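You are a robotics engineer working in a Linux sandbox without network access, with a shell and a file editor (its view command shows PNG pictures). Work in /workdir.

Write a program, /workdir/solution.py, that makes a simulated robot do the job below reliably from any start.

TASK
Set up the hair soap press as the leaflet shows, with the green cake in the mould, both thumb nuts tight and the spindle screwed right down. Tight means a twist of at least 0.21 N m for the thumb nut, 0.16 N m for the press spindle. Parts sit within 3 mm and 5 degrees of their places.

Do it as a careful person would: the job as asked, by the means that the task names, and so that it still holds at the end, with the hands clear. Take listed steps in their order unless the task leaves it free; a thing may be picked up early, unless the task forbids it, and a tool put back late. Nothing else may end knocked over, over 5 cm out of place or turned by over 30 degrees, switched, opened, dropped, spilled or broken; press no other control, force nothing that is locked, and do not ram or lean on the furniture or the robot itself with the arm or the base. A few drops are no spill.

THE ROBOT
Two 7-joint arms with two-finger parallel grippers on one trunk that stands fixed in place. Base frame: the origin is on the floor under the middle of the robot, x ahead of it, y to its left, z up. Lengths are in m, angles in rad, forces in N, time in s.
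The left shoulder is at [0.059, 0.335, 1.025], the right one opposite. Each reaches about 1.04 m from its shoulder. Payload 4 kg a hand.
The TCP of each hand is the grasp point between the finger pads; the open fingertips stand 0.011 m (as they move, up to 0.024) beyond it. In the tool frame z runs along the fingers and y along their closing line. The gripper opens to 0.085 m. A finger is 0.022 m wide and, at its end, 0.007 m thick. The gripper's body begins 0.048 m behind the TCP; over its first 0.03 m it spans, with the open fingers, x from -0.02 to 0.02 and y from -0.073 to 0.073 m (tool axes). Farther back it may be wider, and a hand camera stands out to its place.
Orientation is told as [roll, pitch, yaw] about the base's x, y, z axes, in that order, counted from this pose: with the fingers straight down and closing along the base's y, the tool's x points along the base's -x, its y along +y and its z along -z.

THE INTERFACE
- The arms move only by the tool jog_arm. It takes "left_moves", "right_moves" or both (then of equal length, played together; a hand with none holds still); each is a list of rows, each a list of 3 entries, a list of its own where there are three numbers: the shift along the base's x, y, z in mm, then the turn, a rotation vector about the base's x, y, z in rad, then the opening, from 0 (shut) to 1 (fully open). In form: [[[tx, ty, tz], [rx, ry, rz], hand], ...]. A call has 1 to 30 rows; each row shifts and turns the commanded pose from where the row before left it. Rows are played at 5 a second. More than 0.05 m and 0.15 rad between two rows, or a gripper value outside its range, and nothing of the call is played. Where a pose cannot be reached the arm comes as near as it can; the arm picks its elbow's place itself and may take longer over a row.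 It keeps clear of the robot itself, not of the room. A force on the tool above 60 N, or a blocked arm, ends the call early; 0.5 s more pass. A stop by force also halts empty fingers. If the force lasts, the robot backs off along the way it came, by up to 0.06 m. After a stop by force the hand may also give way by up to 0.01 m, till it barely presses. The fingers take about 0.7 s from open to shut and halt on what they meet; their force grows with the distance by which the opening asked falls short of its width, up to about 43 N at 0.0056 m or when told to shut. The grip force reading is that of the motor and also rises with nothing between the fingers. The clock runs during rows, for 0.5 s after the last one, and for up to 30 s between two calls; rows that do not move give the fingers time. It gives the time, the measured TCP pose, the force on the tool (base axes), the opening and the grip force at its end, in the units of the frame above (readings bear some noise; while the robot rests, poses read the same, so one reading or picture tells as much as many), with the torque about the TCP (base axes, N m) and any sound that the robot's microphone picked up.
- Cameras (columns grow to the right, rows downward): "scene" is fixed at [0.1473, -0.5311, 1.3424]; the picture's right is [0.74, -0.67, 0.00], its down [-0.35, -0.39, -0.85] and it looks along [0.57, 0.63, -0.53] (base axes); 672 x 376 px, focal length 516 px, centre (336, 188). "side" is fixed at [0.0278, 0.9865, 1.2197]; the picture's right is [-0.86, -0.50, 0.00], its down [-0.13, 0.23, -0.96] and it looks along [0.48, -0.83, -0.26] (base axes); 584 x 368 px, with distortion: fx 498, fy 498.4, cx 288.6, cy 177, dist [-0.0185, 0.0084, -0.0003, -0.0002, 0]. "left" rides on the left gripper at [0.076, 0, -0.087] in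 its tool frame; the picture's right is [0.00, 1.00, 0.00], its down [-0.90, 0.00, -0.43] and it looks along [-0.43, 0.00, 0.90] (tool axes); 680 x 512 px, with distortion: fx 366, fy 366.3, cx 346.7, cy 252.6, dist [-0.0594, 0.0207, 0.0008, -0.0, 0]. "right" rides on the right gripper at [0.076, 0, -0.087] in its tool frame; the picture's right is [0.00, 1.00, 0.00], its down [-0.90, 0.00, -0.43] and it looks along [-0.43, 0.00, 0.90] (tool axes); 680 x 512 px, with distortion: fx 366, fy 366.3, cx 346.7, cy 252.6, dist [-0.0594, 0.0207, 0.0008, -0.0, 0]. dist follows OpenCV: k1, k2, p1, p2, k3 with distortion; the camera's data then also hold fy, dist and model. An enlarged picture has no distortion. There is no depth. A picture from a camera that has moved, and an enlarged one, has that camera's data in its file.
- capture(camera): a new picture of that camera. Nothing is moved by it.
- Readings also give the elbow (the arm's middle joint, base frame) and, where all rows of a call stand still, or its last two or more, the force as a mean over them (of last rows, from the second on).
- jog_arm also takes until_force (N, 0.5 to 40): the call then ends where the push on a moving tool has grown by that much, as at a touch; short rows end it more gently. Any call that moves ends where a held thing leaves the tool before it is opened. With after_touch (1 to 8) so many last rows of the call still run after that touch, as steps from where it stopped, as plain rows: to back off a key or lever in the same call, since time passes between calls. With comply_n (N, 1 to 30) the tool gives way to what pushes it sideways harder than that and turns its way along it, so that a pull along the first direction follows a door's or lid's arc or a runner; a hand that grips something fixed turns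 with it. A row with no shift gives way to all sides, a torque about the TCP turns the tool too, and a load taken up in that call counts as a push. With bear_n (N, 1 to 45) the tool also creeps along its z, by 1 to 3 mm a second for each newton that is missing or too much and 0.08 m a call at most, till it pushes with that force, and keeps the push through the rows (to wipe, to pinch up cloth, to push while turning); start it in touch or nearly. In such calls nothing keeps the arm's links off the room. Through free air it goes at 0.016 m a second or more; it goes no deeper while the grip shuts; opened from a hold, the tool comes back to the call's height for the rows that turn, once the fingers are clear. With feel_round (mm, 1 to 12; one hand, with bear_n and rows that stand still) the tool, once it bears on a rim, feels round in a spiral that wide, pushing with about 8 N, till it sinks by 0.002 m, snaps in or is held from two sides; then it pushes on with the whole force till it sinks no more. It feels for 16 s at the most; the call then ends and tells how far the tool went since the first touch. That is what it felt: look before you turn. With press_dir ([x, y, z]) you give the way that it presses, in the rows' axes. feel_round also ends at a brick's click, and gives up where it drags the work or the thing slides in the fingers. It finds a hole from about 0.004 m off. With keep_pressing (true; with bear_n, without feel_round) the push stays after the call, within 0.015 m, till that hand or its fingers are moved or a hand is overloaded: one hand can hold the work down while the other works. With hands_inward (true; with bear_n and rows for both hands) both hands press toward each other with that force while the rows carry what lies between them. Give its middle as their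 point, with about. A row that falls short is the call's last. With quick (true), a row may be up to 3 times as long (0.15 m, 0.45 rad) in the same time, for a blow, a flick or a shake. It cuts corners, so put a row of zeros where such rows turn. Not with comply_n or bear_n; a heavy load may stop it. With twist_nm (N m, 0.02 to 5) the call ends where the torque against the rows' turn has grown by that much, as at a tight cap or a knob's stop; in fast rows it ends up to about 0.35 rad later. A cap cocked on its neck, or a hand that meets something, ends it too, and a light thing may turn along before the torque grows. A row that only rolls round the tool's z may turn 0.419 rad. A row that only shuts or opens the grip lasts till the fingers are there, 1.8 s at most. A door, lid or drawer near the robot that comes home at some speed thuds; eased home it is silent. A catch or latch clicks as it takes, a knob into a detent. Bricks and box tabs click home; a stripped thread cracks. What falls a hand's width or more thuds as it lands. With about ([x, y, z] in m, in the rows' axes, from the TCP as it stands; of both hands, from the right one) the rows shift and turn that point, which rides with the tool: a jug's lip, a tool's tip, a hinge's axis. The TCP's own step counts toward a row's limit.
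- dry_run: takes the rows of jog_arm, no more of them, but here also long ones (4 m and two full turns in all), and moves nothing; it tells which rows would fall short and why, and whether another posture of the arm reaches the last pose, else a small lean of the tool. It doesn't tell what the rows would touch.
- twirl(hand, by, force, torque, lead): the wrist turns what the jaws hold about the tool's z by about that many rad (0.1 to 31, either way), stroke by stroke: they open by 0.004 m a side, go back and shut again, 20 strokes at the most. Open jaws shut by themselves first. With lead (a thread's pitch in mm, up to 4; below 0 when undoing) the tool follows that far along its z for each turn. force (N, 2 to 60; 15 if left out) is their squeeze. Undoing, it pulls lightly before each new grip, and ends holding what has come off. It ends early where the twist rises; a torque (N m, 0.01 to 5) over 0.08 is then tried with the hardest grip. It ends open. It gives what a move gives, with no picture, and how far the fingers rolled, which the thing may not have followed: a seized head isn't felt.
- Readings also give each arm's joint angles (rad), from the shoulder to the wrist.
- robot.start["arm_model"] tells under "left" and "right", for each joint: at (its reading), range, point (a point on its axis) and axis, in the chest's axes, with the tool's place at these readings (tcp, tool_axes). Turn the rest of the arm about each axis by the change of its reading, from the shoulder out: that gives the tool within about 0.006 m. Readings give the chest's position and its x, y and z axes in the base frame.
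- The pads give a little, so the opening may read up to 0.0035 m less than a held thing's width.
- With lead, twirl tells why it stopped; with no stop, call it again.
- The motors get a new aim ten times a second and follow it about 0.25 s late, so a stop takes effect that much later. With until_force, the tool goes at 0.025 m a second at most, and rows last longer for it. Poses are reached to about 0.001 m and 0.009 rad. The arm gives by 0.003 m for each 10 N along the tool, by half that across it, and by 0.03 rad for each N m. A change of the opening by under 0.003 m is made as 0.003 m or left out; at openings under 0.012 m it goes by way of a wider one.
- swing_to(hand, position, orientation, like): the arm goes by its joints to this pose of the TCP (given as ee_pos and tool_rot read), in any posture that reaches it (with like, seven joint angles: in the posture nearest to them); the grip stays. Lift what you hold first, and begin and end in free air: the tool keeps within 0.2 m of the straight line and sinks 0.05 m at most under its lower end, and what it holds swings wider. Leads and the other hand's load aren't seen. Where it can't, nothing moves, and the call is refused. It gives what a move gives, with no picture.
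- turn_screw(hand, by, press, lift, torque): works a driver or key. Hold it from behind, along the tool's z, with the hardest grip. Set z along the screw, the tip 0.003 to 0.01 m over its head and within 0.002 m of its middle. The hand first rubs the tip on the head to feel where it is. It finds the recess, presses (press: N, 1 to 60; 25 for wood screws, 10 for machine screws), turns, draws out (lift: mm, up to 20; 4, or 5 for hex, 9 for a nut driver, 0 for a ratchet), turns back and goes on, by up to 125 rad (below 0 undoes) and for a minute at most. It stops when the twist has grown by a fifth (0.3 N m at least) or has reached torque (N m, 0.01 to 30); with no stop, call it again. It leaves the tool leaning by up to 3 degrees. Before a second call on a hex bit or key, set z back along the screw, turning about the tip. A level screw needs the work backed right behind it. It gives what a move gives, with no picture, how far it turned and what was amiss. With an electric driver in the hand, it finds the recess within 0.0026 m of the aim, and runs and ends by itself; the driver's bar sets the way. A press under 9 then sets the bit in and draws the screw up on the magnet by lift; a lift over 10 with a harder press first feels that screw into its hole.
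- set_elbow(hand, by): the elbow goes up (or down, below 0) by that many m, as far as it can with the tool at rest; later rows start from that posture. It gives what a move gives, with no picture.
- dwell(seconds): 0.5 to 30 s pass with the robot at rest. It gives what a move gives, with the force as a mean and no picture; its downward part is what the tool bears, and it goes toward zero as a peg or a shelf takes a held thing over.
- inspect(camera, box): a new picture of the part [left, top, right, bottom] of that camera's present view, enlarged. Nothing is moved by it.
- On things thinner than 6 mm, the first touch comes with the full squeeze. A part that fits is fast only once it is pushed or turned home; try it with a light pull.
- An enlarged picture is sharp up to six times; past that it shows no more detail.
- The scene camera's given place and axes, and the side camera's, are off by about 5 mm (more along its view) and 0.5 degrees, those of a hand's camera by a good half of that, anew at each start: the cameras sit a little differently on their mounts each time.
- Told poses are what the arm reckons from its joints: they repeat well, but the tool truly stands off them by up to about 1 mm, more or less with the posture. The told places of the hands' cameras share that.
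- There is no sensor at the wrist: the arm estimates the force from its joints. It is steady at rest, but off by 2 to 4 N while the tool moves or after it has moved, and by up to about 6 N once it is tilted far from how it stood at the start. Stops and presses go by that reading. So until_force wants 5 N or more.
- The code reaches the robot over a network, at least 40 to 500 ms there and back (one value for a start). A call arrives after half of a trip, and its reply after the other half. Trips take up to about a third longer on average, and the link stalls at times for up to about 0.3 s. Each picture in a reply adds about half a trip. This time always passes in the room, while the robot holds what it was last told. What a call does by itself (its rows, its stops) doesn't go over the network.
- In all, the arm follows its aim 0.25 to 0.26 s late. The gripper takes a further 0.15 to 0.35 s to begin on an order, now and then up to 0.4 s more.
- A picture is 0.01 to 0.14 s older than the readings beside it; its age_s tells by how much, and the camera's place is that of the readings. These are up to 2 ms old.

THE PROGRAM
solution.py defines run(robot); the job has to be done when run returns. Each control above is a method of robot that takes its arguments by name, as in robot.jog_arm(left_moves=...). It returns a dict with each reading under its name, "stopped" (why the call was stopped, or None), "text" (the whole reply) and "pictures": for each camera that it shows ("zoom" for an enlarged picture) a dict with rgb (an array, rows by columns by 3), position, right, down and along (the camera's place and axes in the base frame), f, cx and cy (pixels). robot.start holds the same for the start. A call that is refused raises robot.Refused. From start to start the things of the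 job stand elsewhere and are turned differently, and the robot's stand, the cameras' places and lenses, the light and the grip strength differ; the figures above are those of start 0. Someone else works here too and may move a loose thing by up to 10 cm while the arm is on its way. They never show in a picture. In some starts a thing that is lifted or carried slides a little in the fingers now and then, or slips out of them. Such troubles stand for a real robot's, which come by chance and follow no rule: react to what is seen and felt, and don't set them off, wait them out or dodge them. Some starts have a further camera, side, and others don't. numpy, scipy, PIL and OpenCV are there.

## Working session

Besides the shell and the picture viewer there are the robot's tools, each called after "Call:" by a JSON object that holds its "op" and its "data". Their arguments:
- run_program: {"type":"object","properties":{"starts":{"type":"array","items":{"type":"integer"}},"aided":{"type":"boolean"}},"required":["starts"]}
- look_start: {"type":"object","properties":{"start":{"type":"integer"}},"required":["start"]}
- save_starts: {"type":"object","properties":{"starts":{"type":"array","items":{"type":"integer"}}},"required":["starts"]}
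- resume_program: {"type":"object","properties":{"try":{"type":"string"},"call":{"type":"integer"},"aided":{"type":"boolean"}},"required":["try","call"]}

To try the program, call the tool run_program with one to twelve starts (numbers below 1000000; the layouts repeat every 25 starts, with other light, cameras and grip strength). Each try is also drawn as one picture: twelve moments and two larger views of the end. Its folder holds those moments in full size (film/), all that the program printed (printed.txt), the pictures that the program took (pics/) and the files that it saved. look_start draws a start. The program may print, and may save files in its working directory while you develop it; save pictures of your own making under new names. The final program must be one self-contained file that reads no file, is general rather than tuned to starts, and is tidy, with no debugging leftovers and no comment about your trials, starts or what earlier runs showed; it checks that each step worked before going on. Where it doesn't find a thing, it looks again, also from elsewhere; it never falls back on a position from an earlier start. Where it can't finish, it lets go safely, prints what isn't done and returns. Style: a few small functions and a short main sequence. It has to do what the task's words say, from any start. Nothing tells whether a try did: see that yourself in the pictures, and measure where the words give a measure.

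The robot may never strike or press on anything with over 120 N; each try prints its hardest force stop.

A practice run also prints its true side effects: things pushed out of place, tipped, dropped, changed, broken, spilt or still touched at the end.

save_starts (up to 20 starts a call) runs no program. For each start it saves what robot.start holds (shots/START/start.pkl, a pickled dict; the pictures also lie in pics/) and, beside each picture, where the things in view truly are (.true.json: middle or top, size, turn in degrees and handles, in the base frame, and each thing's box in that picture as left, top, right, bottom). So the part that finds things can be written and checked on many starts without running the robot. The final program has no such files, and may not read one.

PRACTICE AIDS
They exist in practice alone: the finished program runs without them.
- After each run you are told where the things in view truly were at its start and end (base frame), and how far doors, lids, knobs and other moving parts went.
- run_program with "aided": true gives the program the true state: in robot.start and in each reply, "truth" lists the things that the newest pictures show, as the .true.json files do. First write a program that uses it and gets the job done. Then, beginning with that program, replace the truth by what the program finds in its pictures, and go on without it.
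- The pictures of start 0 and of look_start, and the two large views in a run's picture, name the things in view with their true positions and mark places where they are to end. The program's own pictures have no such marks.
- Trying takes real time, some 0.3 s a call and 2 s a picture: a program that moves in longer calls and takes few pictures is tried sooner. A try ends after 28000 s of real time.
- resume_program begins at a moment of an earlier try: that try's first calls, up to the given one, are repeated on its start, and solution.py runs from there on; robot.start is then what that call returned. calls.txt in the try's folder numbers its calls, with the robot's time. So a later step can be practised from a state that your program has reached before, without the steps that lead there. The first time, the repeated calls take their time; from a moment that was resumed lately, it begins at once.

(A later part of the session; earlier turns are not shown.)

```bash
cd /workdir && cat dev/hooks.py dev/build.sh dev/ed.py dev/sum.sh dev/r1.py dev/off.py
```

```text
# ---------------------------------------------------------------- dev hooks
import pickle, time
np.set_printoptions(precision=2, suppress=True, linewidth=200)
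DEV = dict(truth={}, n=0, last=None, leaf=1.0)
def note(*a):
    print(*a)
def truth_near(shape, c):
    T = DEV["truth"].get(shape.name, [])
    return min(T, key=lambda t: norm(c - t["centre"])) if T else None
def log(tag, thing, score=0, rel=None):
    s = ""
    c = thing.pose @ (UP * thing.shape.height / 2)
    t = truth_near(thing.shape, c)
    if t:
        s = " err %s tilt %d" % (np.round((c - t["centre"]) / MM, 1), t["tilt"])
    if rel is not None:
        s += " rel %s yaw %.2f" % (np.round((rel.pose.inv @ thing.pose.p) / MM, 1), (rel.pose.inv @ thing.pose).yaw / DEG)
    print(tag, thing.shape.name, "%.2f" % score, np.round(c / MM).astype(int), "tilt %.1f" % (thing.pose.tilt / DEG) + s)
def load_log(tag, arm, score, seen):
    held = arm.load
    c = arm.tool @ held.pose @ (UP * held.shape.height / 2)
    t = truth_near(held.shape, c)
    s = " TRUE %s tilt %d vs %.1f" % (arm.tool.R.T @ (t["centre"] - c) / MM, t["tilt"], (arm.tool @ held.pose).tilt / DEG) if t else ""
    print("load", tag, "%.2f" % score, "shift", (seen.middle - held.middle) / MM, "tilt", np.cross(held.pose.axis, seen.pose.axis) / DEG, "width", arm.width, s)
def true_height(arm, part):
    return ""
def truths():
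    b = np.array(DEV['truth']['press base'][0]['centre'])
    print('TRUE', {n.split()[-1]: [np.round((np.array(t['centre']) - b) / MM, 1).tolist() + [t['tilt']] for t in T] for n, T in DEV['truth'].items() if norm((np.array(T[0]['centre']) - b)[:2]) < 0.08})
def work(bench, robot, first, mounted=False):
    for step in STEPS[first:]:
        if not mounted:
            checkpoint(bench, robot); mount(bench, step)
        mounted = False
        if step.pitch:
            checkpoint(bench, robot, "t"); tighten(bench, step)
    for arm in bench.arms: bench.park(arm)
    checkpoint(bench, robot)
def watch(arm, poses):
    b = DEV.get("bench")
    if b and b.furniture:
        pts = np.vstack([hand_points(0.04), arm.load.points]) if arm.load else hand_points(0.04)
        g = min(b.furniture[2].gaps(p @ pts).min() for p in poses[::2])
        if g < 0.015: print("   !! leaflet gap %.0f" % (g / MM))
def show(view, *things):
    im = np.clip(view.rgb * (0.6 + 0.4 * view.free[..., None]), 0, 255).astype(np.uint8)
    for t in things:
        for a in view.outline(t.shape, t.pose)[1]:
            cv2.circle(im, tuple(int(k) for k in np.clip(np.round(a * 16), -1e6, 1e6)), 18, (255, 0, 255), -1, cv2.LINE_AA, 4)
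    cv2.imwrite("v%03d_%s.jpg" % (DEV["n"], things[0].shape.name.split()[-1]), im[..., ::-1]); DEV["n"] += 1
class Spy:
    def __init__(self, robot):
        self._r = robot; self.start = robot.start; self.Refused = robot.Refused; self.calls = 0; self._note(robot.start); self.t0 = time.time()
    def _note(self, r):
        if "left_force" in r: DEV["last"] = r
        new = {}
        for t in r.get("truth", []):
            if "centre" in t: new.setdefault(t["name"], []).append(t)
        DEV["truth"].update(new)
    def __getattr__(self, name):
        f = getattr(self._r, name)
        def call(**k):
            try:
                r = f(**k)
            except self.Refused as e:
                print("   [REFUSED %s]" % name, str(e)[:300]); raise
            self.calls += 1; self._note(r)
            if r.get("stopped") and "as much as was asked" not in str(r["stopped"]): print("   [stop %d]" % self.calls, str(r["stopped"])[:250])
            for line in r["text"].split("\n"):
                if any(w in line.lower() for w in ("sound", "heard", "short", "click", "thud", "crack")) and name != "dry_run": print("   [%d %s]" % (self.calls, name), line[:250])
            for s in ("left", "right"):
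                if name in ("jog_arm", "swing_to") and (s + "_moves" in k or k.get("hand") == s):
                    j = np.array(r[s + "_joint angles"]); lim = np.array([3.054, 2.199, 3.054, 2.53, 3.054, 2.042, 3.054])
                    if (abs(j) > lim - 0.15).any() or abs(r[s + "_elbow"][1]) < 0.05 or r[s + "_elbow"][2] < 1.0 or (name == "swing_to" and DEV.get("joints")):
                        print("   [%d joints %s]" % (self.calls, s), j, "elbow", r[s + "_elbow"])
            return r
        return call
def checkpoint(bench, robot, tag=''):
    print("=== checkpoint", str(len(bench.press)) + tag, "calls", robot.calls, "time", DEV["last"]["time"], "real %.0f cpu %.0f" % (time.time() - robot.t0, time.process_time()))
    if "press base" in DEV["truth"] and len(bench.press) in (5, 9): truths()
    enc = lambda ts: [(t.shape.name, t.pose.p, t.pose.R) for t in ts]
    pickle.dump(dict(f=enc(bench.furniture), l=enc(bench.loose), p=enc(bench.press), arms=[(a.shoulder, a.camera.p, a.camera.R, a.opening) for a in bench.arms]), open("state%d%s.pkl" % (len(bench.press), tag), "wb"))
def resumed(robot, path):
    st = pickle.load(open(path, "rb"))
    if "arm_model" not in robot.start:
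        robot.start["arm_model"] = {s: {"point": [0, a[0] - robot.start["chest position"]]} for s, a in zip(("left", "right"), st["arms"])}
    robot = Spy(robot)
    bench = Bench(robot); DEV["bench"] = bench
    S = {s.name: s for s in globals().values() if isinstance(s, Shape)}
    dec = lambda ts: [Thing(S[n], Pose(p, R)) for n, p, R in ts]
    bench.furniture, bench.loose, bench.press = dec(st["f"]), dec(st["l"]), dec(st["p"])
    bench.surveys = 1
    for a, s in zip(bench.arms, st["arms"]): a.camera = Pose(s[1], s[2]); a.opening = s[3]
    return bench, robot
def keep(tag, views):
    pickle.dump([dict(rgb=cv2.imencode(".png", np.clip(v.rgb, 0, 255).round().astype(np.uint8))[1], free=cv2.imencode(".png", v.free)[1], p=v.camera.p, R=v.camera.R, f=v.f, centre=v.centre) for v in views] + [dict(DEV["truth"])], open("k%03d_%s.pkl" % (DEV["n"], tag), "wb")); DEV["n"] += 1
#!/bin/bash
cd /workdir; cat src/[a-z]_*.py "$@" > solution.py; python3 -c "import ast;ast.parse(open('solution.py').read())" && wc -l solution.py
def sub(path, a, b):
    s=open(path).read()
    assert s.count(a)==1, (path, s.count(a), a)
    open(path,'w').write(s.replace(a,b))
A,B,C,D,E,F,G=('/workdir/src/'+n+'.py' for n in ('a_head','b_shapes','c_vision','d_arm','e_plan','f_bench','g_job'))
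H='/workdir/dev/hooks.py'
#!/bin/bash
# short digest of runs
for d in "$@"; do echo "#### $d"; awk '
/^  stroke/ {s=s" "$2($4==1?"!":""); next}
/the torque grew/ {next}
/joints/ {j++; if (j<3) print substr($0,1,130); next}
/^base|^survey|^put cost|neighbour|^calibrated|^measure|^again|^near|^width|^load|^PUT|^ON PRESS/ {if (ENVIRON["V"]) {if (s) print "strokes"s; s=""; print substr($0,1,130)}; next}
{if (s) print "strokes"s; s=""; print substr($0,1,($1=="TRUE"?330:150))}' /workdir/runs/$d/printed.txt; done

_run = run
def run(robot):
    if robot.start["time"] < 1:
        return _run(robot)
    bench, robot = resumed(robot, "/workdir/runs/026_start8/state5.pkl")
    work(bench, robot, 4)
import pickle,time,glob,sys
exec(''.join(l for f in sorted(glob.glob('/workdir/src/[a-g]_*.py')) for l in open(f) if not l.rstrip().endswith('# dev')))
np.set_printoptions(precision=2, suppress=True, linewidth=170)
def kept(path):
    *vs,truth=pickle.load(open(path,'rb')); out=[]
    for d in vs:
        v=View.__new__(View); v.camera=Pose(d['p'],d['R']); v.f,v.centre=d['f'],d['centre']
        v.rgb=cv2.imdecode(d['rgb'],1).astype(np.float32); v.free=cv2.imdecode(d['free'],0); v.usual=np.median(v.rgb[...,1]); v.fields={}; v.screens=[]
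        out.append(v)
    return out,truth
def draw(v,shape,pose,im=None):
    if im is None: im=np.clip(v.rgb*(0.6+0.4*v.free[...,None]),0,255).astype(np.uint8)
    for a in v.outline(shape,pose)[1]: cv2.circle(im,tuple(int(k) for k in np.clip(np.round(a*16),-1e6,1e6)),18,(255,0,255),-1,cv2.LINE_AA,4)
    return im
def save(im,path): cv2.imwrite(path,im[...,::-1])
def load(run):
    d=pickle.load(open(f'/workdir/runs/{run}/data.pkl','rb'))
    for e in d['data']:
        p=e['pic']; p['rgb']=cv2.imdecode(p['rgb'],1)
        if 'dist' in p:
            K=np.array([[p['f'],0,p['cx']-.5],[0,p['fy'],p['cy']-.5],[0,0,1]]); K2=K.copy(); K2[1,1]=p['f']
            p['rgb']=cv2.undistort(p['rgb'],K,np.array(p['dist']),None,K2)
    d['mount']={}; d['cal']={}
    for side in ('left','right'):
        E=[e for e in d['data'] if e['tag']=='finger' and e['side']==side]
        d['mount'][side]=finger_mount(E) if E else Pose()
    return d
def finger_mount(E):
    V=[View(e['pic'],Pose()) for e in E]; tool=Pose(E[0]['p'],E[0]['R']); cam=V[0].camera
    sc,seen=best(locate(V,PADS,tool@PADS.middle+cam.axis*dz,[tool.R],(6*MM,)*3,1.5*MM) for dz in (-.007,0,.007))
    return cam.inv@tool@seen.inv@cam
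def view(d,e):
    v=View(e['pic'],d['mount'][e['side']]); v.block_out_hand(Pose(e['p'],e['R']),e['w']); return v
```

```bash
cd /workdir && grep -h "^TRUE" runs/02[6-9]*/printed.txt runs/030*/printed.txt | cut -c1-400; V=1 dev/sum.sh 030_start0 | grep -v "^survey\|neighbour" | cut -c1-150 | head -120
```

```text
TRUE {'base': [[0.0, 0.0, 0.0, 0]], 'die': [[1.0, 0.0, -36.0, 0]], 'ring': [[2.0, 0.0, -15.0, 0]], 'cake': [[3.0, 1.0, -16.0, 0]], 'piston': [[2.0, 1.0, 11.0, 0]]}
TRUE {'base': [[0.0, 0.0, 0.0, 0]], 'die': [[0.0, 0.0, -36.0, 0]], 'ring': [[0.0, -1.0, -15.0, 0]], 'cake': [[0.0, -2.0, -16.0, 0]], 'piston': [[0.0, -1.0, 11.0, 0]], 'board': [[65.0, -1.0, -59.0, 0]]}
TRUE {'base': [[0.0, 0.0, 0.0, 0]], 'die': [[1.0, 0.0, -36.0, 0]], 'ring': [[0.0, 0.0, -15.0, 0]], 'cake': [[0.0, 1.0, -16.0, 0]], 'piston': [[0.0, -1.0, 11.0, 0]], 'board': [[59.0, -13.0, -59.0, 0]]}
TRUE {'base': [[0.0, 0.0, 0.0, 0]], 'die': [[0.0, -1.0, -36.0, 0]], 'ring': [[0.0, -1.0, -15.0, 0]], 'cake': [[0.0, 0.0, -16.0, 0]], 'piston': [[0.0, -1.0, 11.0, 0]], 'bridge': [[0.0, -1.0, 38.0, 0]], 'nut': [[69.0, 5.0, 52.0, 0], [-70.0, -6.0, 52.0, 0]], 'spindle': [[0.0, -1.0, 64.0, 0]], 'board': [[58.0, -14.0, -59.0, 0]]}
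TRUE {'base': [[0.0, 0.0, 0.0, 0]], 'die': [[1.0, -1.0, -36.0, 0]], 'ring': [[1.0, -1.0, -15.0, 0]], 'cake': [[0.0, 0.0, -16.0, 0]], 'piston': [[1.0, -1.0, 11.0, 0]], 'bridge': [[0.0, -1.0, 38.0, 0]], 'nut': [[70.0, 5.0, 52.0, 0], [-70.0, -6.0, 52.0, 0]], 'spindle': [[0.0, -1.0, 54.0, 0]], 'board': [[58.0, -14.0, -59.0, 0]]}
TRUE {'base': [[0.0, 0.0, 0.0, 0]], 'die': [[1.0, -1.0, -36.0, 0]], 'ring': [[0.0, -2.0, -15.0, 0]], 'cake': [[0.0, -3.0, -16.0, 0]], 'piston': [[0.0, -2.0, 11.0, 0]], 'board': [[64.0, 28.0, -59.0, 0]]}
TRUE {'base': [[0.0, 0.0, 0.0, 0]], 'die': [[1.0, -1.0, -36.0, 0]], 'ring': [[0.0, -1.0, -15.0, 0]], 'cake': [[0.0, -2.0, -16.0, 0]], 'piston': [[0.0, -1.0, 11.0, 0]], 'bridge': [[0.0, 0.0, 38.0, 0]], 'nut': [[-3.0, 70.0, 52.0, 0], [2.0, -70.0, 52.0, 0]], 'spindle': [[0.0, 0.0, 64.0, 0]], 'board': [[64.0, 28.0, -59.0, 0]]}
TRUE {'base': [[0.0, 0.0, 0.0, 0]], 'die': [[1.0, -1.0, -36.0, 0]], 'ring': [[0.0, -2.0, -15.0, 0]], 'cake': [[0.0, -3.0, -16.0, 0]], 'piston': [[0.0, -2.0, 11.0, 0]], 'bridge': [[0.0, 0.0, 38.0, 0]], 'nut': [[-3.0, 70.0, 52.0, 0], [2.0, -70.0, 52.0, 0]], 'spindle': [[0.0, 0.0, 54.0, 0]], 'board': [[64.0, 28.0, -59.0, 0]]}
TRUE {'base': [[0.0, 0.0, 0.0, 0]], 'die': [[1.0, 0.0, -36.0, 0]], 'ring': [[1.0, 0.0, -15.0, 0]], 'cake': [[1.0, 0.0, -16.0, 0]], 'piston': [[1.0, -1.0, 11.0, 0]], 'board': [[65.0, 5.0, -59.0, 0]]}
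TRUE {'base': [[0.0, 0.0, 0.0, 0]], 'die': [[0.0, 0.0, -36.0, 0]], 'ring': [[1.0, -1.0, -15.0, 0]], 'cake': [[0.0, 0.0, -16.0, 0]], 'piston': [[1.0, -1.0, 11.0, 0]], 'bridge': [[0.0, 0.0, 38.0, 0]], 'nut': [[-5.0, 70.0, 52.0, 0], [4.0, -70.0, 52.0, 0]], 'spindle': [[0.0, 0.0, 64.0, 0]], 'board': [[64.0, 4.0, -59.0, 0]]}
TRUE {'base': [[0.0, 0.0, 0.0, 0]], 'die': [[0.0, 0.0, -36.0, 0]], 'ring': [[1.0, 0.0, -15.0, 0]], 'cake': [[0.0, 0.0, -16.0, 0]], 'piston': [[1.0, -1.0, 11.0, 0]], 'bridge': [[1.0, 0.0, 38.0, 0]], 'nut': [[-4.0, 70.0, 52.0, 0], [4.0, -70.0, 52.0, 0]], 'spindle': [[1.0, 0.0, 54.0, 0]], 'board': [[65.0, 4.0, -59.0, 0]]}
#### 030_start0
calibrated left 0.85736985206604
calibrated right 0.8710461139678956
=== checkpoint 1 calls 20 time 42.0 real 75 cpu 37
measure flower die 0.72 [552 172 762] tilt 0.0 err [-0.3 -0.  -0.9] tilt 0
plan flower die cost 0.26 right grip 1 lean 12 [ 7.93 -9.01 -4.51]
measure flower die 0.68 [552 172 763] tilt 2.6 err [-0.3  0.2  0.2] tilt 0
plan flower die cost 0.25 right grip 1 lean 12 [10.42 -6.66 -0.47]
base press base 0.74 [714  -5 808] tilt 0.0 err [-0.5  0.1 -0.3] tilt 0 rel [-0.   0.8  0.5] yaw 0.04
again flower die 0.57 [552 172 763] tilt 2.6 err [-0.3  0.2  0.2] tilt 0 rel [-0. -0. -0.] yaw 0.52
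width 0.0486 tool error [-0.02  0.17 -0.08] grip 43.0
put cost 0.04 [ 8.   -8.98 14.92]
load load 0.46 shift [-0.03  0.25  0.02] tilt [-2.53 -0.09 -0.54] width 0.0486  TRUE [ 0.52 -0.12  0.53] tilt 3 vs 0.2
put cost 0.39 [11.07 -5.54 24.59]
load load 0.52 shift [-0.07 -0.02  0.07] tilt [-0.05 -0.33  0.  ] width 0.0486  TRUE [-0.19 -0.29 -0.32] tilt 0 vs 0.3
near press base 0.75 [714  -5 808] tilt 0.0 err [ 0.1  0.3 -0.3] tilt 0 rel [ 0.2 -0.6 -0. ] yaw -0.17
put cost 0.32 [11.23 -5.97 23.29]
PUT 6 False [0.06 0.03 0.38] [-2.6  4.1  1.6]
base press base 0.69 [713  -5 808] tilt 0.0 err [-0.5  0.1  0.1] tilt 0 rel [-0.1  0.6  0.3] yaw 0.14
ON PRESS flower die 0.73 [714  -6 772] tilt 0.0 err [-0.7  0.4 -0.2] tilt 0 rel [-0.8 -0.8  8.7] yaw -0.14
=== checkpoint 2 calls 56 time 156.3 real 132 cpu 43
measure mould ring 0.81 [719 179 775] tilt 0.0 err [-0.3 -0.4 -0.8] tilt 0
plan mould ring cost 0.51 left grip 1 lean 12 [ -3.28 -11.54  -2.53]
base press base 0.70 [714  -5 807] tilt 0.0 err [-0.4 -0.2 -1. ] tilt 0 rel [-0.4 -0.1 -1. ] yaw -0.26
again mould ring 0.60 [719 179 775] tilt 0.0 err [-0.4  0.  -0.8] tilt 0 rel [ 0.3 -0.2 -0. ] yaw -1.69
width 0.0581 tool error [ 0.88 -0.89  1.14] grip 42.4
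put cost 0.48 [-7.12 -9.66 -8.91]
load load 0.74 shift [0.29 0.03 0.07] tilt [0.   0.08 0.  ] width 0.0581  TRUE [ 0.54 -0.34 -0.69] tilt 0 vs 0.1
near flower die 0.72 [714  -7 771] tilt 0.0 err [-0.6 -0.6 -0.9] tilt 0 rel [-0.5 -0.   0. ] yaw -0.00
put cost 0.49 [-6.94 -9.69 -8.12]
PUT 6 False [ 0.72 -0.08  0.13] [-1.3 -1.6  1.3]
base press base 0.62 [714  -5 808] tilt 0.0 err [-0.1 -0.3 -0.5] tilt 0 rel [ 0.4 -0.3  0.5] yaw 0.15
ON PRESS mould ring 0.87 [715  -7 792] tilt 0.0 err [ 0.3  0.2 -0.9] tilt 0 rel [-1.5 -1.3 16.4] yaw -0.31
=== checkpoint 3 calls 84 time 221.0 real 165 cpu 47
measure soap cake 0.71 [520  66 764] tilt 0.0 err [ 0.2  0.4 -1.2] tilt 0
plan soap cake cost 0.24 right grip 1 lean 12 [ 8.37 -8.6   3.17]
measure soap cake 0.71 [520  66 764] tilt 0.0 err [ 0.1  0.2 -1.3] tilt 0
plan soap cake cost 0.24 right grip 1 lean 12 [ 7.57 -9.31 -1.96]
base press base 0.60 [714  -5 808] tilt 0.0 err [-0.4 -0.1 -0.4] tilt 0 rel [0.3 0.2 0. ] yaw 0.12
again soap cake 0.63 [520  66 764] tilt 0.0 err [ 0.1 -0.  -1.3] tilt 0 rel [ 0.  -0.2  0. ] yaw -1.50
width 0.0427 tool error [-0.28  0.93  1.35] grip 42.8
put cost 0.03 [  4.82 -10.99  -2.96]
load load 0.68 shift [ 0.67  0.04 -0.77] tilt [-0.   -0.26 -0.  ] width 0.0427  TRUE [ 1.07 -0.35 -1.15] tilt 0 vs 0.3
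near mould ring 0.91 [715  -7 793] tilt 0.0 err [-0.2 -0.2 -0.3] tilt 0 rel [-0.7  0.2  0. ] yaw -0.00
put cost 0.00 [  4.96 -11.21  -2.74]
PUT 6 False [ 0.34  0.3  -1.12] [-2.4  2.9 -0.9]
base press base 0.63 [714  -5 808] tilt 0.0 err [-0.4 -0.1  0.2] tilt 0 rel [ 0.7 -0.2  0.6] yaw 0.01
ON PRESS soap cake 0.73 [714  -7 790] tilt 0.0 err [ 0.2  0.9 -2.4] tilt 0 rel [-2.1 -0.6 25.2] yaw -0.02
=== checkpoint 4 calls 116 time 298.6 real 207 cpu 55
measure press piston 0.74 [730 267 770] tilt 0.0 err [ 0.5  0.2 -0.4] tilt 0
plan press piston cost 0.40 left grip 1 lean 12 [ -0.97 -11.96   1.13]
base press base 0.56 [714  -5 809] tilt 0.0 err [ 0.3 -0.1  1. ] tilt 0 rel [-0.  -0.7  0.8] yaw 0.39
again press piston 0.61 [729 267 770] tilt 0.0 err [ 0.5  0.1 -0.4] tilt 0 rel [-0.1 -0.  -0. ] yaw -0.69
width 0.022 tool error [ 0.91 -0.26  0.42] grip 43.2
put cost 0.41 [ -5.39 -10.72   0.75]
load load 0.68 shift [ 0.44 -0.01 -0.59] tilt [ 0.11 -0.26  0.02] width 0.022  TRUE [ 0.71  0.26 -0.98] tilt 0 vs 0.3
near mould ring 0.65 [715  -6 794] tilt 0.0 err [-0.4  0.6  1.1] tilt 0 rel [ 0.1  1.1 -0. ] yaw 0.01
put cost 0.31 [ -5.53 -10.95   1.24]
PUT 6 False [ 0.1   0.23 -0.29] [-0.7 -1.3  2.6]
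base press base 0.55 [714  -5 808] tilt 0.0 err [-0.1 -0.2 -0.3] tilt 0 rel [-0.2 -0.8 -1.2] yaw -0.58
ON PRESS press piston 0.77 [715  -6 817] tilt 0.0 err [ 0.8  0.7 -1.5] tilt 0 rel [-1.2 -0.8 48.1] yaw 0.63
=== checkpoint 5 calls 144 time 362.4 real 241 cpu 59
TRUE {'base': [[0.0, 0.0, 0.0, 0]], 'die': [[1.0, -1.0, -36.0, 0]], 'ring': [[0.0, -2.0, -15.0, 0]], 'cake': [[0.0, -3.0, -16.0, 0]], 'piston': [[0.0,
measure press bridge 0.89 [588  25 762] tilt 0.0 err [-0.4  1.3  1.4] tilt 0
plan press bridge cost 1.19 left grip 3 lean 36 [-36.     0.23 -60.61]
again press bridge 0.78 [587  25 762] tilt 0.0 err [-0.6  0.5  1.4] tilt 0 rel [-0.7  0.2 -0. ] yaw 0.21
width 0.0318 tool error [ 0.56  0.69 -0.22] grip 42.4
put cost 0.24 [-35.98  -1.14 -61.28]
load load 0.83 shift [-1.5   0.01  2.22] tilt [0.15 0.3  0.11] width 0.0318  TRUE [-0.95 -0.25  0.54] tilt 0 vs 0.4
near press base 0.63 [714  -5 808] tilt 0.0 err [ 0.2 -0.1 -0.3] tilt 0 rel [ 0.1 -0.2 -0. ] yaw -0.43
put cost 0.24 [-35.69  -0.84 -61.44]
PUT 6 False [ 0.09  0.08 -1.19] [-3.6 -0.6  0.2]
base press base 0.42 [714  -5 808] tilt 0.0 err [ 0.4  0.1 -0.4] tilt 0 rel [ 0.2 -0.2 -0.1] yaw 0.57
ON PRESS press bridge 0.81 [715  -5 846] tilt 0.0 err [ 0.5  0.2 -0.2] tilt 0 rel [ 0.1 -0.2 85. ] yaw -0.29
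=== checkpoint 6 calls 166 time 413.5 real 271 cpu 62
measure thumb nut 0.76 [ 585 -124  761] tilt 0.0 err [-0.2  0.6  0.1] tilt 0
plan thumb nut cost 0.24 left grip 1 lean 12 [-7.72 -9.19  1.11]
measure thumb nut 0.76 [ 585 -124  760] tilt 7.8 err [-0.4  1.2 -0.8] tilt 0
plan thumb nut cost 0.29 left grip 1 lean 12 [-5.09 -2.41  8.81]
again thumb nut 0.36 [ 585 -124  760] tilt 7.8 err [-0.3  0.9 -0.8] tilt 0 rel [ 0.1 -0.4  0. ] yaw 2.05
width 0.028 tool error [ 0.24 -0.13  0.1 ] grip 42.7
put cost 0.00 [ -3.8  -11.26   2.57]
load load 0.56 shift [ 1.12  0.05 -1.11] tilt [1.76 8.4  0.33] width 0.028  TRUE [ 0.61  0.27 -1.16] tilt 7 vs 0.1
put cost 0.60 [-1.69 -3.38 19.76]
load load 0.57 shift [ 0.26 -0.04 -0.32] tilt [0.18 0.19 0.02] width 0.028  TRUE [-0.37  0.47  0.16] tilt 2 vs 0.3
near press base 0.78 [713  -5 808] tilt 0.0 err [-0.6 -0.1 -0.4] tilt 0 rel [-0.1  1.   0. ] yaw -0.11
put cost 0.59 [-1.87 -3.18 19.73]
PUT 6 False [0.72 0.01 0.82] [-0.8 -0.3  6.4]
base press base 0.44 [714  -5 808] tilt 0.0 err [-0.3 -0.  -0.5] tilt 0 rel [ 0.  -0.3 -0.1] yaw 0.32
ON PRESS thumb nut 0.69 [711  65 867] tilt 0.0 err [ 0.1 -0.1 -0.1] tilt 0 rel [ 70.   -0.3 106.2] yaw -0.60
=== checkpoint 7t calls 198 time 489.2 real 316 cpu 72
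strokes left lean 12 [ 47.5 -92.5]
base press base 0.41 [714  -5 808] tilt 0.0 err [ 0.2  0.2 -0.4] tilt 0 rel [ 0.2 -0.4  0.1] yaw -0.18
ON PRESS thumb nut 0.66 [711  65 867] tilt 0.0 err [ 0.4  0.1 -0.4] tilt 0 rel [ 70.    0.1 105.8] yaw 0.73
strokes 140 140 140 140 140 140 140 140 140 140 140 140 140 140 140 82! 85! 140 17! 18! 2!
base press base 0.44 [714  -4 808] tilt 0.0 err [0.1 0.6 0.4] tilt 0 rel [0.4 0.1 0.9] yaw -0.04
ON PRESS thumb nut 0.71 [711  65 860] tilt 0.0 err [0.3 0.1 0.3] tilt 0 rel [69.5  0.2 98.6] yaw -0.80
=== checkpoint 7 calls 294 time 785.2 real 504 cpu 75
measure thumb nut 0.77 [ 590 -185  760] tilt 0.0 err [-0.7  0.6 -0.8] tilt 0
plan thumb nut cost 0.24 right grip 1 lean 12 [  3.64 -11.43   1.9 ]
base press base 0.46 [714  -5 808] tilt 0.0 err [-0.   0.1 -0.2] tilt 0 rel [-0.5  0.1 -0.6] yaw -0.04
again thumb nut 0.53 [ 590 -185  760] tilt 0.0 err [-0.6  0.7 -0.8] tilt 0 rel [-0.1 -0.1  0. ] yaw -0.09
width 0.028 tool error [ 0.38 -0.19  0.64] grip 43.1
put cost 0.00 [  4.54 -11.11   0.58]
load load 0.59 shift [ 0.26  0.02 -0.67] tilt [ 0.   -0.32  0.  ] width 0.028  TRUE [ 0.11 -0.03 -0.75] tilt 0 vs 0.3
near press base 0.84 [713  -5 808] tilt 0.0 err [-0.8  0.1 -0.2] tilt 0 rel [0.  0.8 0. ] yaw 0.45
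put cost 0.00 [  4.73 -11.37   0.94]
PUT 6 False [ 0.46 -0.35 -0.16] [-3.1  3.6  1.6]
base press base 0.43 [713  -4 808] tilt 0.0 err [-0.7  0.6  0.2] tilt 0 rel [ 0.5 -0.2  0.4] yaw -0.57
ON PRESS thumb nut 0.63 [716 -75 867] tilt 0.0 err [0.4 0.3 0.2] tilt 0 rel [-70.4  -0.7 105.8] yaw -0.18
=== checkpoint 8t calls 322 time 850.8 real 546 cpu 83
strokes right lean 12 [ 91.69 -48.31]
base press base 0.44 [714  -5 808] tilt 0.0 err [-0.3  0.5  0.3] tilt 0 rel [-0.2 -0.4  0. ] yaw -0.04
ON PRESS thumb nut 0.63 [717 -75 867] tilt 0.0 err [ 0.7  0.1 -0. ] tilt 0 rel [-70.5  -0.6 105.5] yaw 0.19
strokes 140 140 140 140 140 140 140 140 140 140 140 140 140 140 140 81! 9! 14! 6! 8!
base press base 0.48 [714  -4 808] tilt 0.0 err [ 0.   0.6 -0.2] tilt 0 rel [ 0.1 -0.3 -0.5] yaw 0.12
ON PRESS thumb nut 0.67 [717 -75 859] tilt 0.0 err [ 0.7  0.2 -0.8] tilt 0 rel [-70.5  -0.1  98.2] yaw 0.47
=== checkpoint 8 calls 414 time 1118.7 real 724 cpu 86
measure press spindle 0.27 [ 718 -242  771] tilt 88.6 err [1.4 0.2 5.4] tilt 90
plan press spindle cost 1.30 right grip 9 lean 50 [ 42.91  -3.78 -68.89]
```

```bash
cd /workdir && grep -h -B3 -A4 "^PUT 12" runs/02[6-9]*/printed.txt runs/030*/printed.txt | cut -c1-200 | head -80; grep -c "^PUT 6" runs/02[6-9]*/printed.txt runs/030*/printed.txt
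```

```text
near press bridge 0.45 [713   0 847] tilt 0.0 err [-0.8  4.6  0.5] tilt 0 rel [ 4.   0.4 -0. ] yaw 0.21
put cost 0.00 [ 31.27 -62.39  -0.48]
PUT 6 True [0.04 0.03 6.47] [ 0.3  4.  -1.1]
PUT 12 True [0.04 0.13 6.37] [ 0.   4.2 -0.1]
put cost 0.00 [ 31.27 -62.39  -0.48]
load load 0.52 shift [ 0.03  0.   -0.02] tilt [-0.05  0.06 -0.13] width 0.0409  TRUE [-0.07 -0.32 -0.25] tilt 0 vs 0.2
near press bridge 0.36 [714   2 847] tilt 0.0 err [0.1 7.  0.5] tilt 0 rel [ 2.3 -1.  -0. ] yaw -0.45
put cost 0.00 [ 30.84 -62.54  -1.15]
PUT 6 True [0.6  0.16 6.39] [-0.5  4.4 -0.7]
PUT 12 True [ 0.2  -0.04  6.29] [-1.1  4.  -0.1]
put cost 0.00 [ 30.84 -62.54  -1.15]
load load 0.52 shift [-0.07 -0.01  0.12] tilt [-0.05  0.34 -0.13] width 0.0409  TRUE [-0.49 -0.01 -0.08] tilt 1 vs 0.4
near press bridge 0.40 [714   0 847] tilt 0.0 err [-0.2  5.   0.5] tilt 0 rel [-2.   0.3  0. ] yaw 0.07
put cost 0.00 [ 31.02 -62.07  -0.86]
PUT 6 True [0.28 0.06 6.2 ] [-0.6  2.8  0.5]
PUT 12 False [ 0.38 -0.04  6.  ] [-4.8  3.7  9.9]
Trouble: the press spindle does not go in.
base press base 0.46 [714  -5 810] tilt 0.0 err [0.2 0.3 1.8] tilt 0 rel [-4.6 -0.3  1.5] yaw 0.45
ON PRESS press spindle 0.08 [721  -1 883] tilt 6.5 err [ -0.9 237.7 117.8] tilt 90 rel [  0.8  -9.1 100. ] yaw -84.70
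Trouble: the press spindle is not on the press.
runs/026_start0/printed.txt:3
runs/026_start3/printed.txt:5
runs/026_start8/printed.txt:4
runs/027_start8/printed.txt:1
runs/028_start3/printed.txt:6
runs/028_start8/printed.txt:8
runs/029_start3/printed.txt:0
runs/030_start0/printed.txt:11
runs/030_start1/printed.txt:8
runs/030_start3/printed.txt:1
```

```bash
cd /workdir && for d in 028_start8 030_start0 030_start1; do echo "## $d"; awk '/checkpoint 8 /{p=1} p' runs/$d/printed.txt | grep -v "^  stroke\|joints\|^survey" | cut -c1-170 | head -40; done
```

```text
## 028_start8
=== checkpoint 8 calls 823 time 2129.0 real 1249 cpu 158
measure press spindle 0.43 [ 727 -258  788] tilt 0.0 err [-0.4 -0.8 -0.3] tilt 0
  neighbour parts stand 0.54 [ 727 -258  765] tilt 0.0 err [-0.3 -0.8 -1. ] tilt 0
plan press spindle cost 0.24 right grip 1 lean 12 [  1.76 -11.87   1.96]
again press spindle 0.75 [ 727 -258  788] tilt 0.0 err [-0.3 -0.6 -0.3] tilt 0 rel [0.2 0.1 0. ] yaw -0.04
width 0.0416 tool error [-0.01 -0.52  0.41] grip 38.7
put cost 0.00 [  4.95 -10.93   2.31]
load load 0.65 shift [ 0.22  0.03 -0.11] tilt [-0.16  0.31 -0.03] width 0.0416  TRUE [ 0.29 -0.88 -0.93] tilt 0 vs 0.4
near press bridge 0.90 [719 -65 847] tilt 0.0 err [-0.1 -0.3  0.8] tilt 0 rel [-0.4  0.2 -0. ] yaw 0.45
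put cost 0.04 [  5.11 -10.51   3.01]
PUT 6 True [ 0.23 -0.1  -1.68] [-0.3  0.7  2. ]
base press base 0.36 [719 -65 808] tilt 0.0 err [ 0.  -0.8  0.4] tilt 0 rel [ 0.3 -0.2 -0.2] yaw -0.39
ON PRESS press spindle 0.56 [719 -65 872] tilt 0.0 err [-0.1 -0.3 -0.5] tilt 0 rel [-0.2 -0.4 89.9] yaw 9.95
=== checkpoint 9t calls 845 time 2185.4 real 1286 cpu 175
TRUE {'base': [[0.0, 0.0, 0.0, 0]], 'die': [[0.0, -1.0, -36.0, 0]], 'ring': [[0.0, -1.0, -15.0, 0]], 'cake': [[0.0, 0.0, -16.0, 0]], 'piston': [[0.0, -1.0, 11.0, 0]], 'br
strokes right lean 48 [102.05 -57.95]
base press base 0.40 [719 -65 808] tilt 0.0 err [-0.1 -0.7  0.1] tilt 0 rel [-0.1  0.1 -0.3] yaw 0.33
ON PRESS press spindle 0.55 [718 -64 873] tilt 2.9 err [-0.6  0.9  0.5] tilt 0 rel [-0.8  2.  91.3] yaw 9.99
base press base 0.35 [718 -65 809] tilt 0.0 err [-0.6 -1.1  0.5] tilt 0 rel [-0.5 -0.4  0.5] yaw -0.38
ON PRESS press spindle 0.54 [718 -66 869] tilt 0.0 err [-0.5 -0.6  0.1] tilt 0 rel [ 0.  -0.4 87.4] yaw 29.57
   [878 jog_arm] right hand out of reach, approached as far as the arm can: row 11 (row 11: joint 7 at its end (1 is at the shoulder); short by 0.003 m and 0.087 rad)
Trouble: the right arm fell short.
   [881 jog_arm] right hand out of reach, approached as far as the arm can: row 5 (row 5: joint 7 at its end (1 is at the shoulder); short by 0.008 m and 0.0 rad)
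   [885 jog_arm] right hand out of reach, approached as far as the arm can: row 1 (row 1: joint 7 at its end (1 is at the shoulder); short by 0.016 m and 0.0 rad)
strokes right lean 36 [102.08 -57.92]
base press base 0.46 [719 -65 808] tilt 0.0 err [ 0.1 -0.9 -0.4] tilt 0 rel [-0.2 -0.4  1.4] yaw -0.04
ON PRESS press spindle 0.61 [719 -65 868] tilt 0.0 err [ 0.1 -0.1 -0.9] tilt 0 rel [ 0.  -0.3 87.2] yaw 29.58
base press base 0.47 [719 -65 807] tilt 0.0 err [ 0.4 -0.9 -0.5] tilt 0 rel [ 0.4 -0.1 -0.1] yaw -0.03
ON PRESS press spindle 0.62 [719 -65 866] tilt 0.0 err [ 0.2 -0.3 -0.8] tilt 0 rel [-0.2 -0.4 85.5] yaw 30.00
base press base 0.48 [720 -65 808] tilt 0.0 err [ 0.7 -1.1 -0.5] tilt 0 rel [ 0.2 -0.2  0. ] yaw 0.01
ON PRESS press spindle 0.62 [720 -66 862] tilt 0.0 err [ 0.6 -0.5 -1.4] tilt 0 rel [-0.2 -0.4 80.9] yaw 30.91
   [stop 965] stopped in row 15 (right hand): the torque grew by the amount asked; the commanded pose is now the measured one
   [stop 970] stopped in row 3 (right hand): the torque grew by the amount asked; the commanded pose is now the measured one
base press base 0.49 [720 -65 808] tilt 0.0 err [ 0.7 -0.9  0.3] tilt 0 rel [0.  0.2 0.7] yaw -0.13
ON PRESS press spindle 0.58 [720 -65 862] tilt 0.0 err [ 0.5 -0.4  0.2] tilt 0 rel [-0.2 -0.5 80.7] yaw 10.77
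=== checkpoint 9 calls 980 time 2593.0 real 1522 cpu 200
TRUE {'base': [[0.0, 0.0, 0.0, 0]], 'die': [[1.0, -1.0, -36.0, 0]], 'ring': [[1.0, -1.0, -15.0, 0]], 'cake': [[0.0, 0.0, -16.0, 0]], 'piston': [[1.0, -1.0, 11.0, 0]], 'br
## 030_start0
=== checkpoint 8 calls 414 time 1118.7 real 724 cpu 86
measure press spindle 0.27 [ 718 -242  771] tilt 88.6 err [1.4 0.2 5.4] tilt 90
  neighbour hair oil carton 0.81 [ 759 -285  754] tilt 0.0 err [ 0.7  0.3 -2.3] tilt 0
plan press spindle cost 1.30 right grip 9 lean 50 [ 42.91  -3.78 -68.89]
again press spindle 0.09 [ 717 -244  771] tilt 88.6 err [-0.3 -2.1  5.4] tilt 90 rel [ 0.  -0.3  1.7] yaw -0.11
Trouble: the press spindle has been moved.
base press base 0.47 [714  -4 808] tilt 0.0 err [ 0.1  0.6 -0.1] tilt 0 rel [-0.  -0.1  0.1] yaw 0.03
ON PRESS press spindle 0.08 [725   3 883] tilt 24.9 err [  8.3 245.  117.1] tilt 90 rel [ 15.2 -19.3 104.5] yaw -93.57
Trouble: the press spindle is not on the press.
measure press spindle 0.39 [ 717 -242  766] tilt 91.0 err [ 0.2  0.3 -0.1] tilt 90
  neighbour hair oil carton 0.80 [ 759 -285  754] tilt 0.0 err [ 0.8  0.4 -1.6] tilt 0
plan press spindle cost 1.73 right grip 11 lean 60 [ 32.17   1.64 -75.53]
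base press base 0.47 [714  -4 808] tilt 0.0 err [ 0.2  0.6 -0.1] tilt 0 rel [ 0.2 -0.2  1.3] yaw 0.03
again press spindle 0.19 [ 719 -243  766] tilt 91.0 err [ 1.5 -1.4 -0.1] tilt 90 rel [0.5 0.6 2. ] yaw 0.00
Trouble: the press spindle has been moved.
base press base 0.44 [714  -4 808] tilt 0.0 err [-0.5  0.6  0.2] tilt 0 rel [0.  0.7 0.4] yaw 0.05
ON PRESS press spindle 0.07 [718  -6 864] tilt 13.2 err [  0.7 236.   98.3] tilt 90 rel [ -2.8 -10.2  83.6] yaw -97.38
Trouble: the press spindle is not on the press.
measure press spindle 0.26 [ 721 -240  767] tilt 90.6 err [3.9 2.  0.6] tilt 90
  neighbour shampoo bar 0.83 [ 638 -289  753] tilt 0.0 err [-0.1  0.7 -1.5] tilt 0
  neighbour hair oil carton 0.81 [ 758 -284  754] tilt 0.0 err [ 0.3  0.8 -1.7] tilt 0
plan press spindle cost 1.76 right grip 13 lean 70 [ 22.97  -3.41 -75.94]
base press base 0.48 [714  -4 808] tilt 0.0 err [-0.4  0.5  0.3] tilt 0 rel [0.5 0.4 1.5] yaw 0.01
again press spindle 0.37 [ 717 -243  767] tilt 90.6 err [ 0.2 -1.   0.6] tilt 90 rel [-1.6 -4.1  1.7] yaw 0.00
width 0.0409 tool error [ 0.28 -0.39 -0.17] grip 42.0
put cost 0.00 [ 26.21 -64.89  -4.86]
load load 0.51 shift [-0.52  0.03  0.63] tilt [-0.01  0.2  -0.04] width 0.0409  TRUE [-0.29  0.4   0.97] tilt 0 vs 0.2
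near press bridge 0.45 [713   0 847] tilt 0.0 err [-0.8  4.6  0.5] tilt 0 rel [ 4.   0.4 -0. ] yaw 0.21
put cost 0.00 [ 31.27 -62.39  -0.48]
PUT 6 True [0.04 0.03 6.47] [ 0.3  4.  -1.1]
PUT 12 True [0.04 0.13 6.37] [ 0.   4.2 -0.1]
put cost 0.00 [ 31.27 -62.39  -0.48]
load load 0.52 shift [ 0.03  0.   -0.02] tilt [-0.05  0.06 -0.13] width 0.0409  TRUE [-0.07 -0.32 -0.25] tilt 0 vs 0.2
near press bridge 0.36 [714   2 847] tilt 0.0 err [0.1 7.  0.5] tilt 0 rel [ 2.3 -1.  -0. ] yaw -0.45
put cost 0.00 [ 30.84 -62.54  -1.15]
PUT 6 True [0.6  0.16 6.39] [-0.5  4.4 -0.7]
PUT 12 True [ 0.2  -0.04  6.29] [-1.1  4.  -0.1]
put cost 0.00 [ 30.84 -62.54  -1.15]
load load 0.52 shift [-0.07 -0.01  0.12] tilt [-0.05  0.34 -0.13] width 0.0409  TRUE [-0.49 -0.01 -0.08] tilt 1 vs 0.4
near press bridge 0.40 [714   0 847] tilt 0.0 err [-0.2  5.   0.5] tilt 0 rel [-2.   0.3  0. ] yaw 0.07
## 030_start1
=== checkpoint 8 calls 467 time 1131.6 real 796 cpu 144
measure press spindle 0.46 [ 693 -182  769] tilt 65.4 err [ 0.5  2.1 -0.1] tilt 65
  neighbour parts stand 0.81 [ 747 -205  767] tilt 0.0 err [0.6 1.7 0.5] tilt 0
plan press spindle cost 1.67 right grip 2 lean 24 [  24.4   -34.67 -137.44]
again press spindle 0.57 [ 691 -183  769] tilt 65.4 err [-0.6  1.3 -0.1] tilt 65 rel [-0.  -0.8  1.3] yaw 0.39
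width 0.0424 tool error [ 0.53 -0.16  0.42] grip 42.7
put cost 0.00 [ 10.32 -21.92  -1.94]
load load 0.51 shift [0.82 0.07 0.52] tilt [-0.14 -0.31 -0.06] width 0.0424  TRUE [0.44 0.46 0.89] tilt 1 vs 0.3
near press bridge 0.76 [715 -28 847] tilt 0.0 err [-0.1  1.1  1.4] tilt 0 rel [-0.5 -0.1 -0. ] yaw -0.09
put cost 0.00 [ 10.56 -22.16  -1.96]
PUT 6 False [ 0.36  0.38 -1.7 ] [-1.6  0.7 -2.3]
base press base 0.48 [715 -28 809] tilt 0.0 err [-0.3  1.   1.3] tilt 0 rel [ 0.1 -0.2  0.1] yaw 0.37
ON PRESS press spindle 0.66 [715 -28 872] tilt 0.0 err [0.  1.4 0.3] tilt 0 rel [ 0.4 -0.4 89.8] yaw -40.35
=== checkpoint 9t calls 489 time 1186.0 real 834 cpu 154
TRUE {'base': [[0.0, 0.0, 0.0, 0]], 'die': [[0.0, 0.0, -36.0, 0]], 'ring': [[1.0, -1.0, -15.0, 0]], 'cake': [[0.0, 0.0, -16.0, 0]], 'piston': [[1.0, -1.0, 11.0, 0]], 'bri
strokes right lean 24 [ 95.07 -44.93]
base press base 0.47 [715 -28 809] tilt 0.0 err [-0.4  1.1  0.9] tilt 0 rel [ 0.1  0.1 -0.3] yaw -0.36
ON PRESS press spindle 0.66 [715 -28 872] tilt 0.0 err [ 0.1  1.2 -0. ] tilt 0 rel [ 0.1 -0.6 89.8] yaw -100.11
   [stop 559] stopped in row 10 (right hand): the torque grew by the amount asked; the commanded pose is now the measured one
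   [stop 563] stopped in row 2 (right hand): the torque grew by the amount asked; the commanded pose is now the measured one
   [stop 567] stopped in row 2 (right hand): the torque grew by the amount asked; the commanded pose is now the measured one
base press base 0.50 [715 -28 809] tilt 0.0 err [-0.3  1.4  0.8] tilt 0 rel [ 0.3 -0.2 -0.2] yaw 0.16
ON PRESS press spindle 0.66 [715 -27 862] tilt 0.0 err [-0.7  1.7 -0.2] tilt 0 rel [ 0.2 -0.6 79.9] yaw -36.33
=== checkpoint 9 calls 576 time 1430.4 real 1015 cpu 158
TRUE {'base': [[0.0, 0.0, 0.0, 0]], 'die': [[0.0, 0.0, -36.0, 0]], 'ring': [[1.0, 0.0, -15.0, 0]], 'cake': [[0.0, 0.0, -16.0, 0]], 'piston': [[1.0, -1.0, 11.0, 0]], 'brid
```

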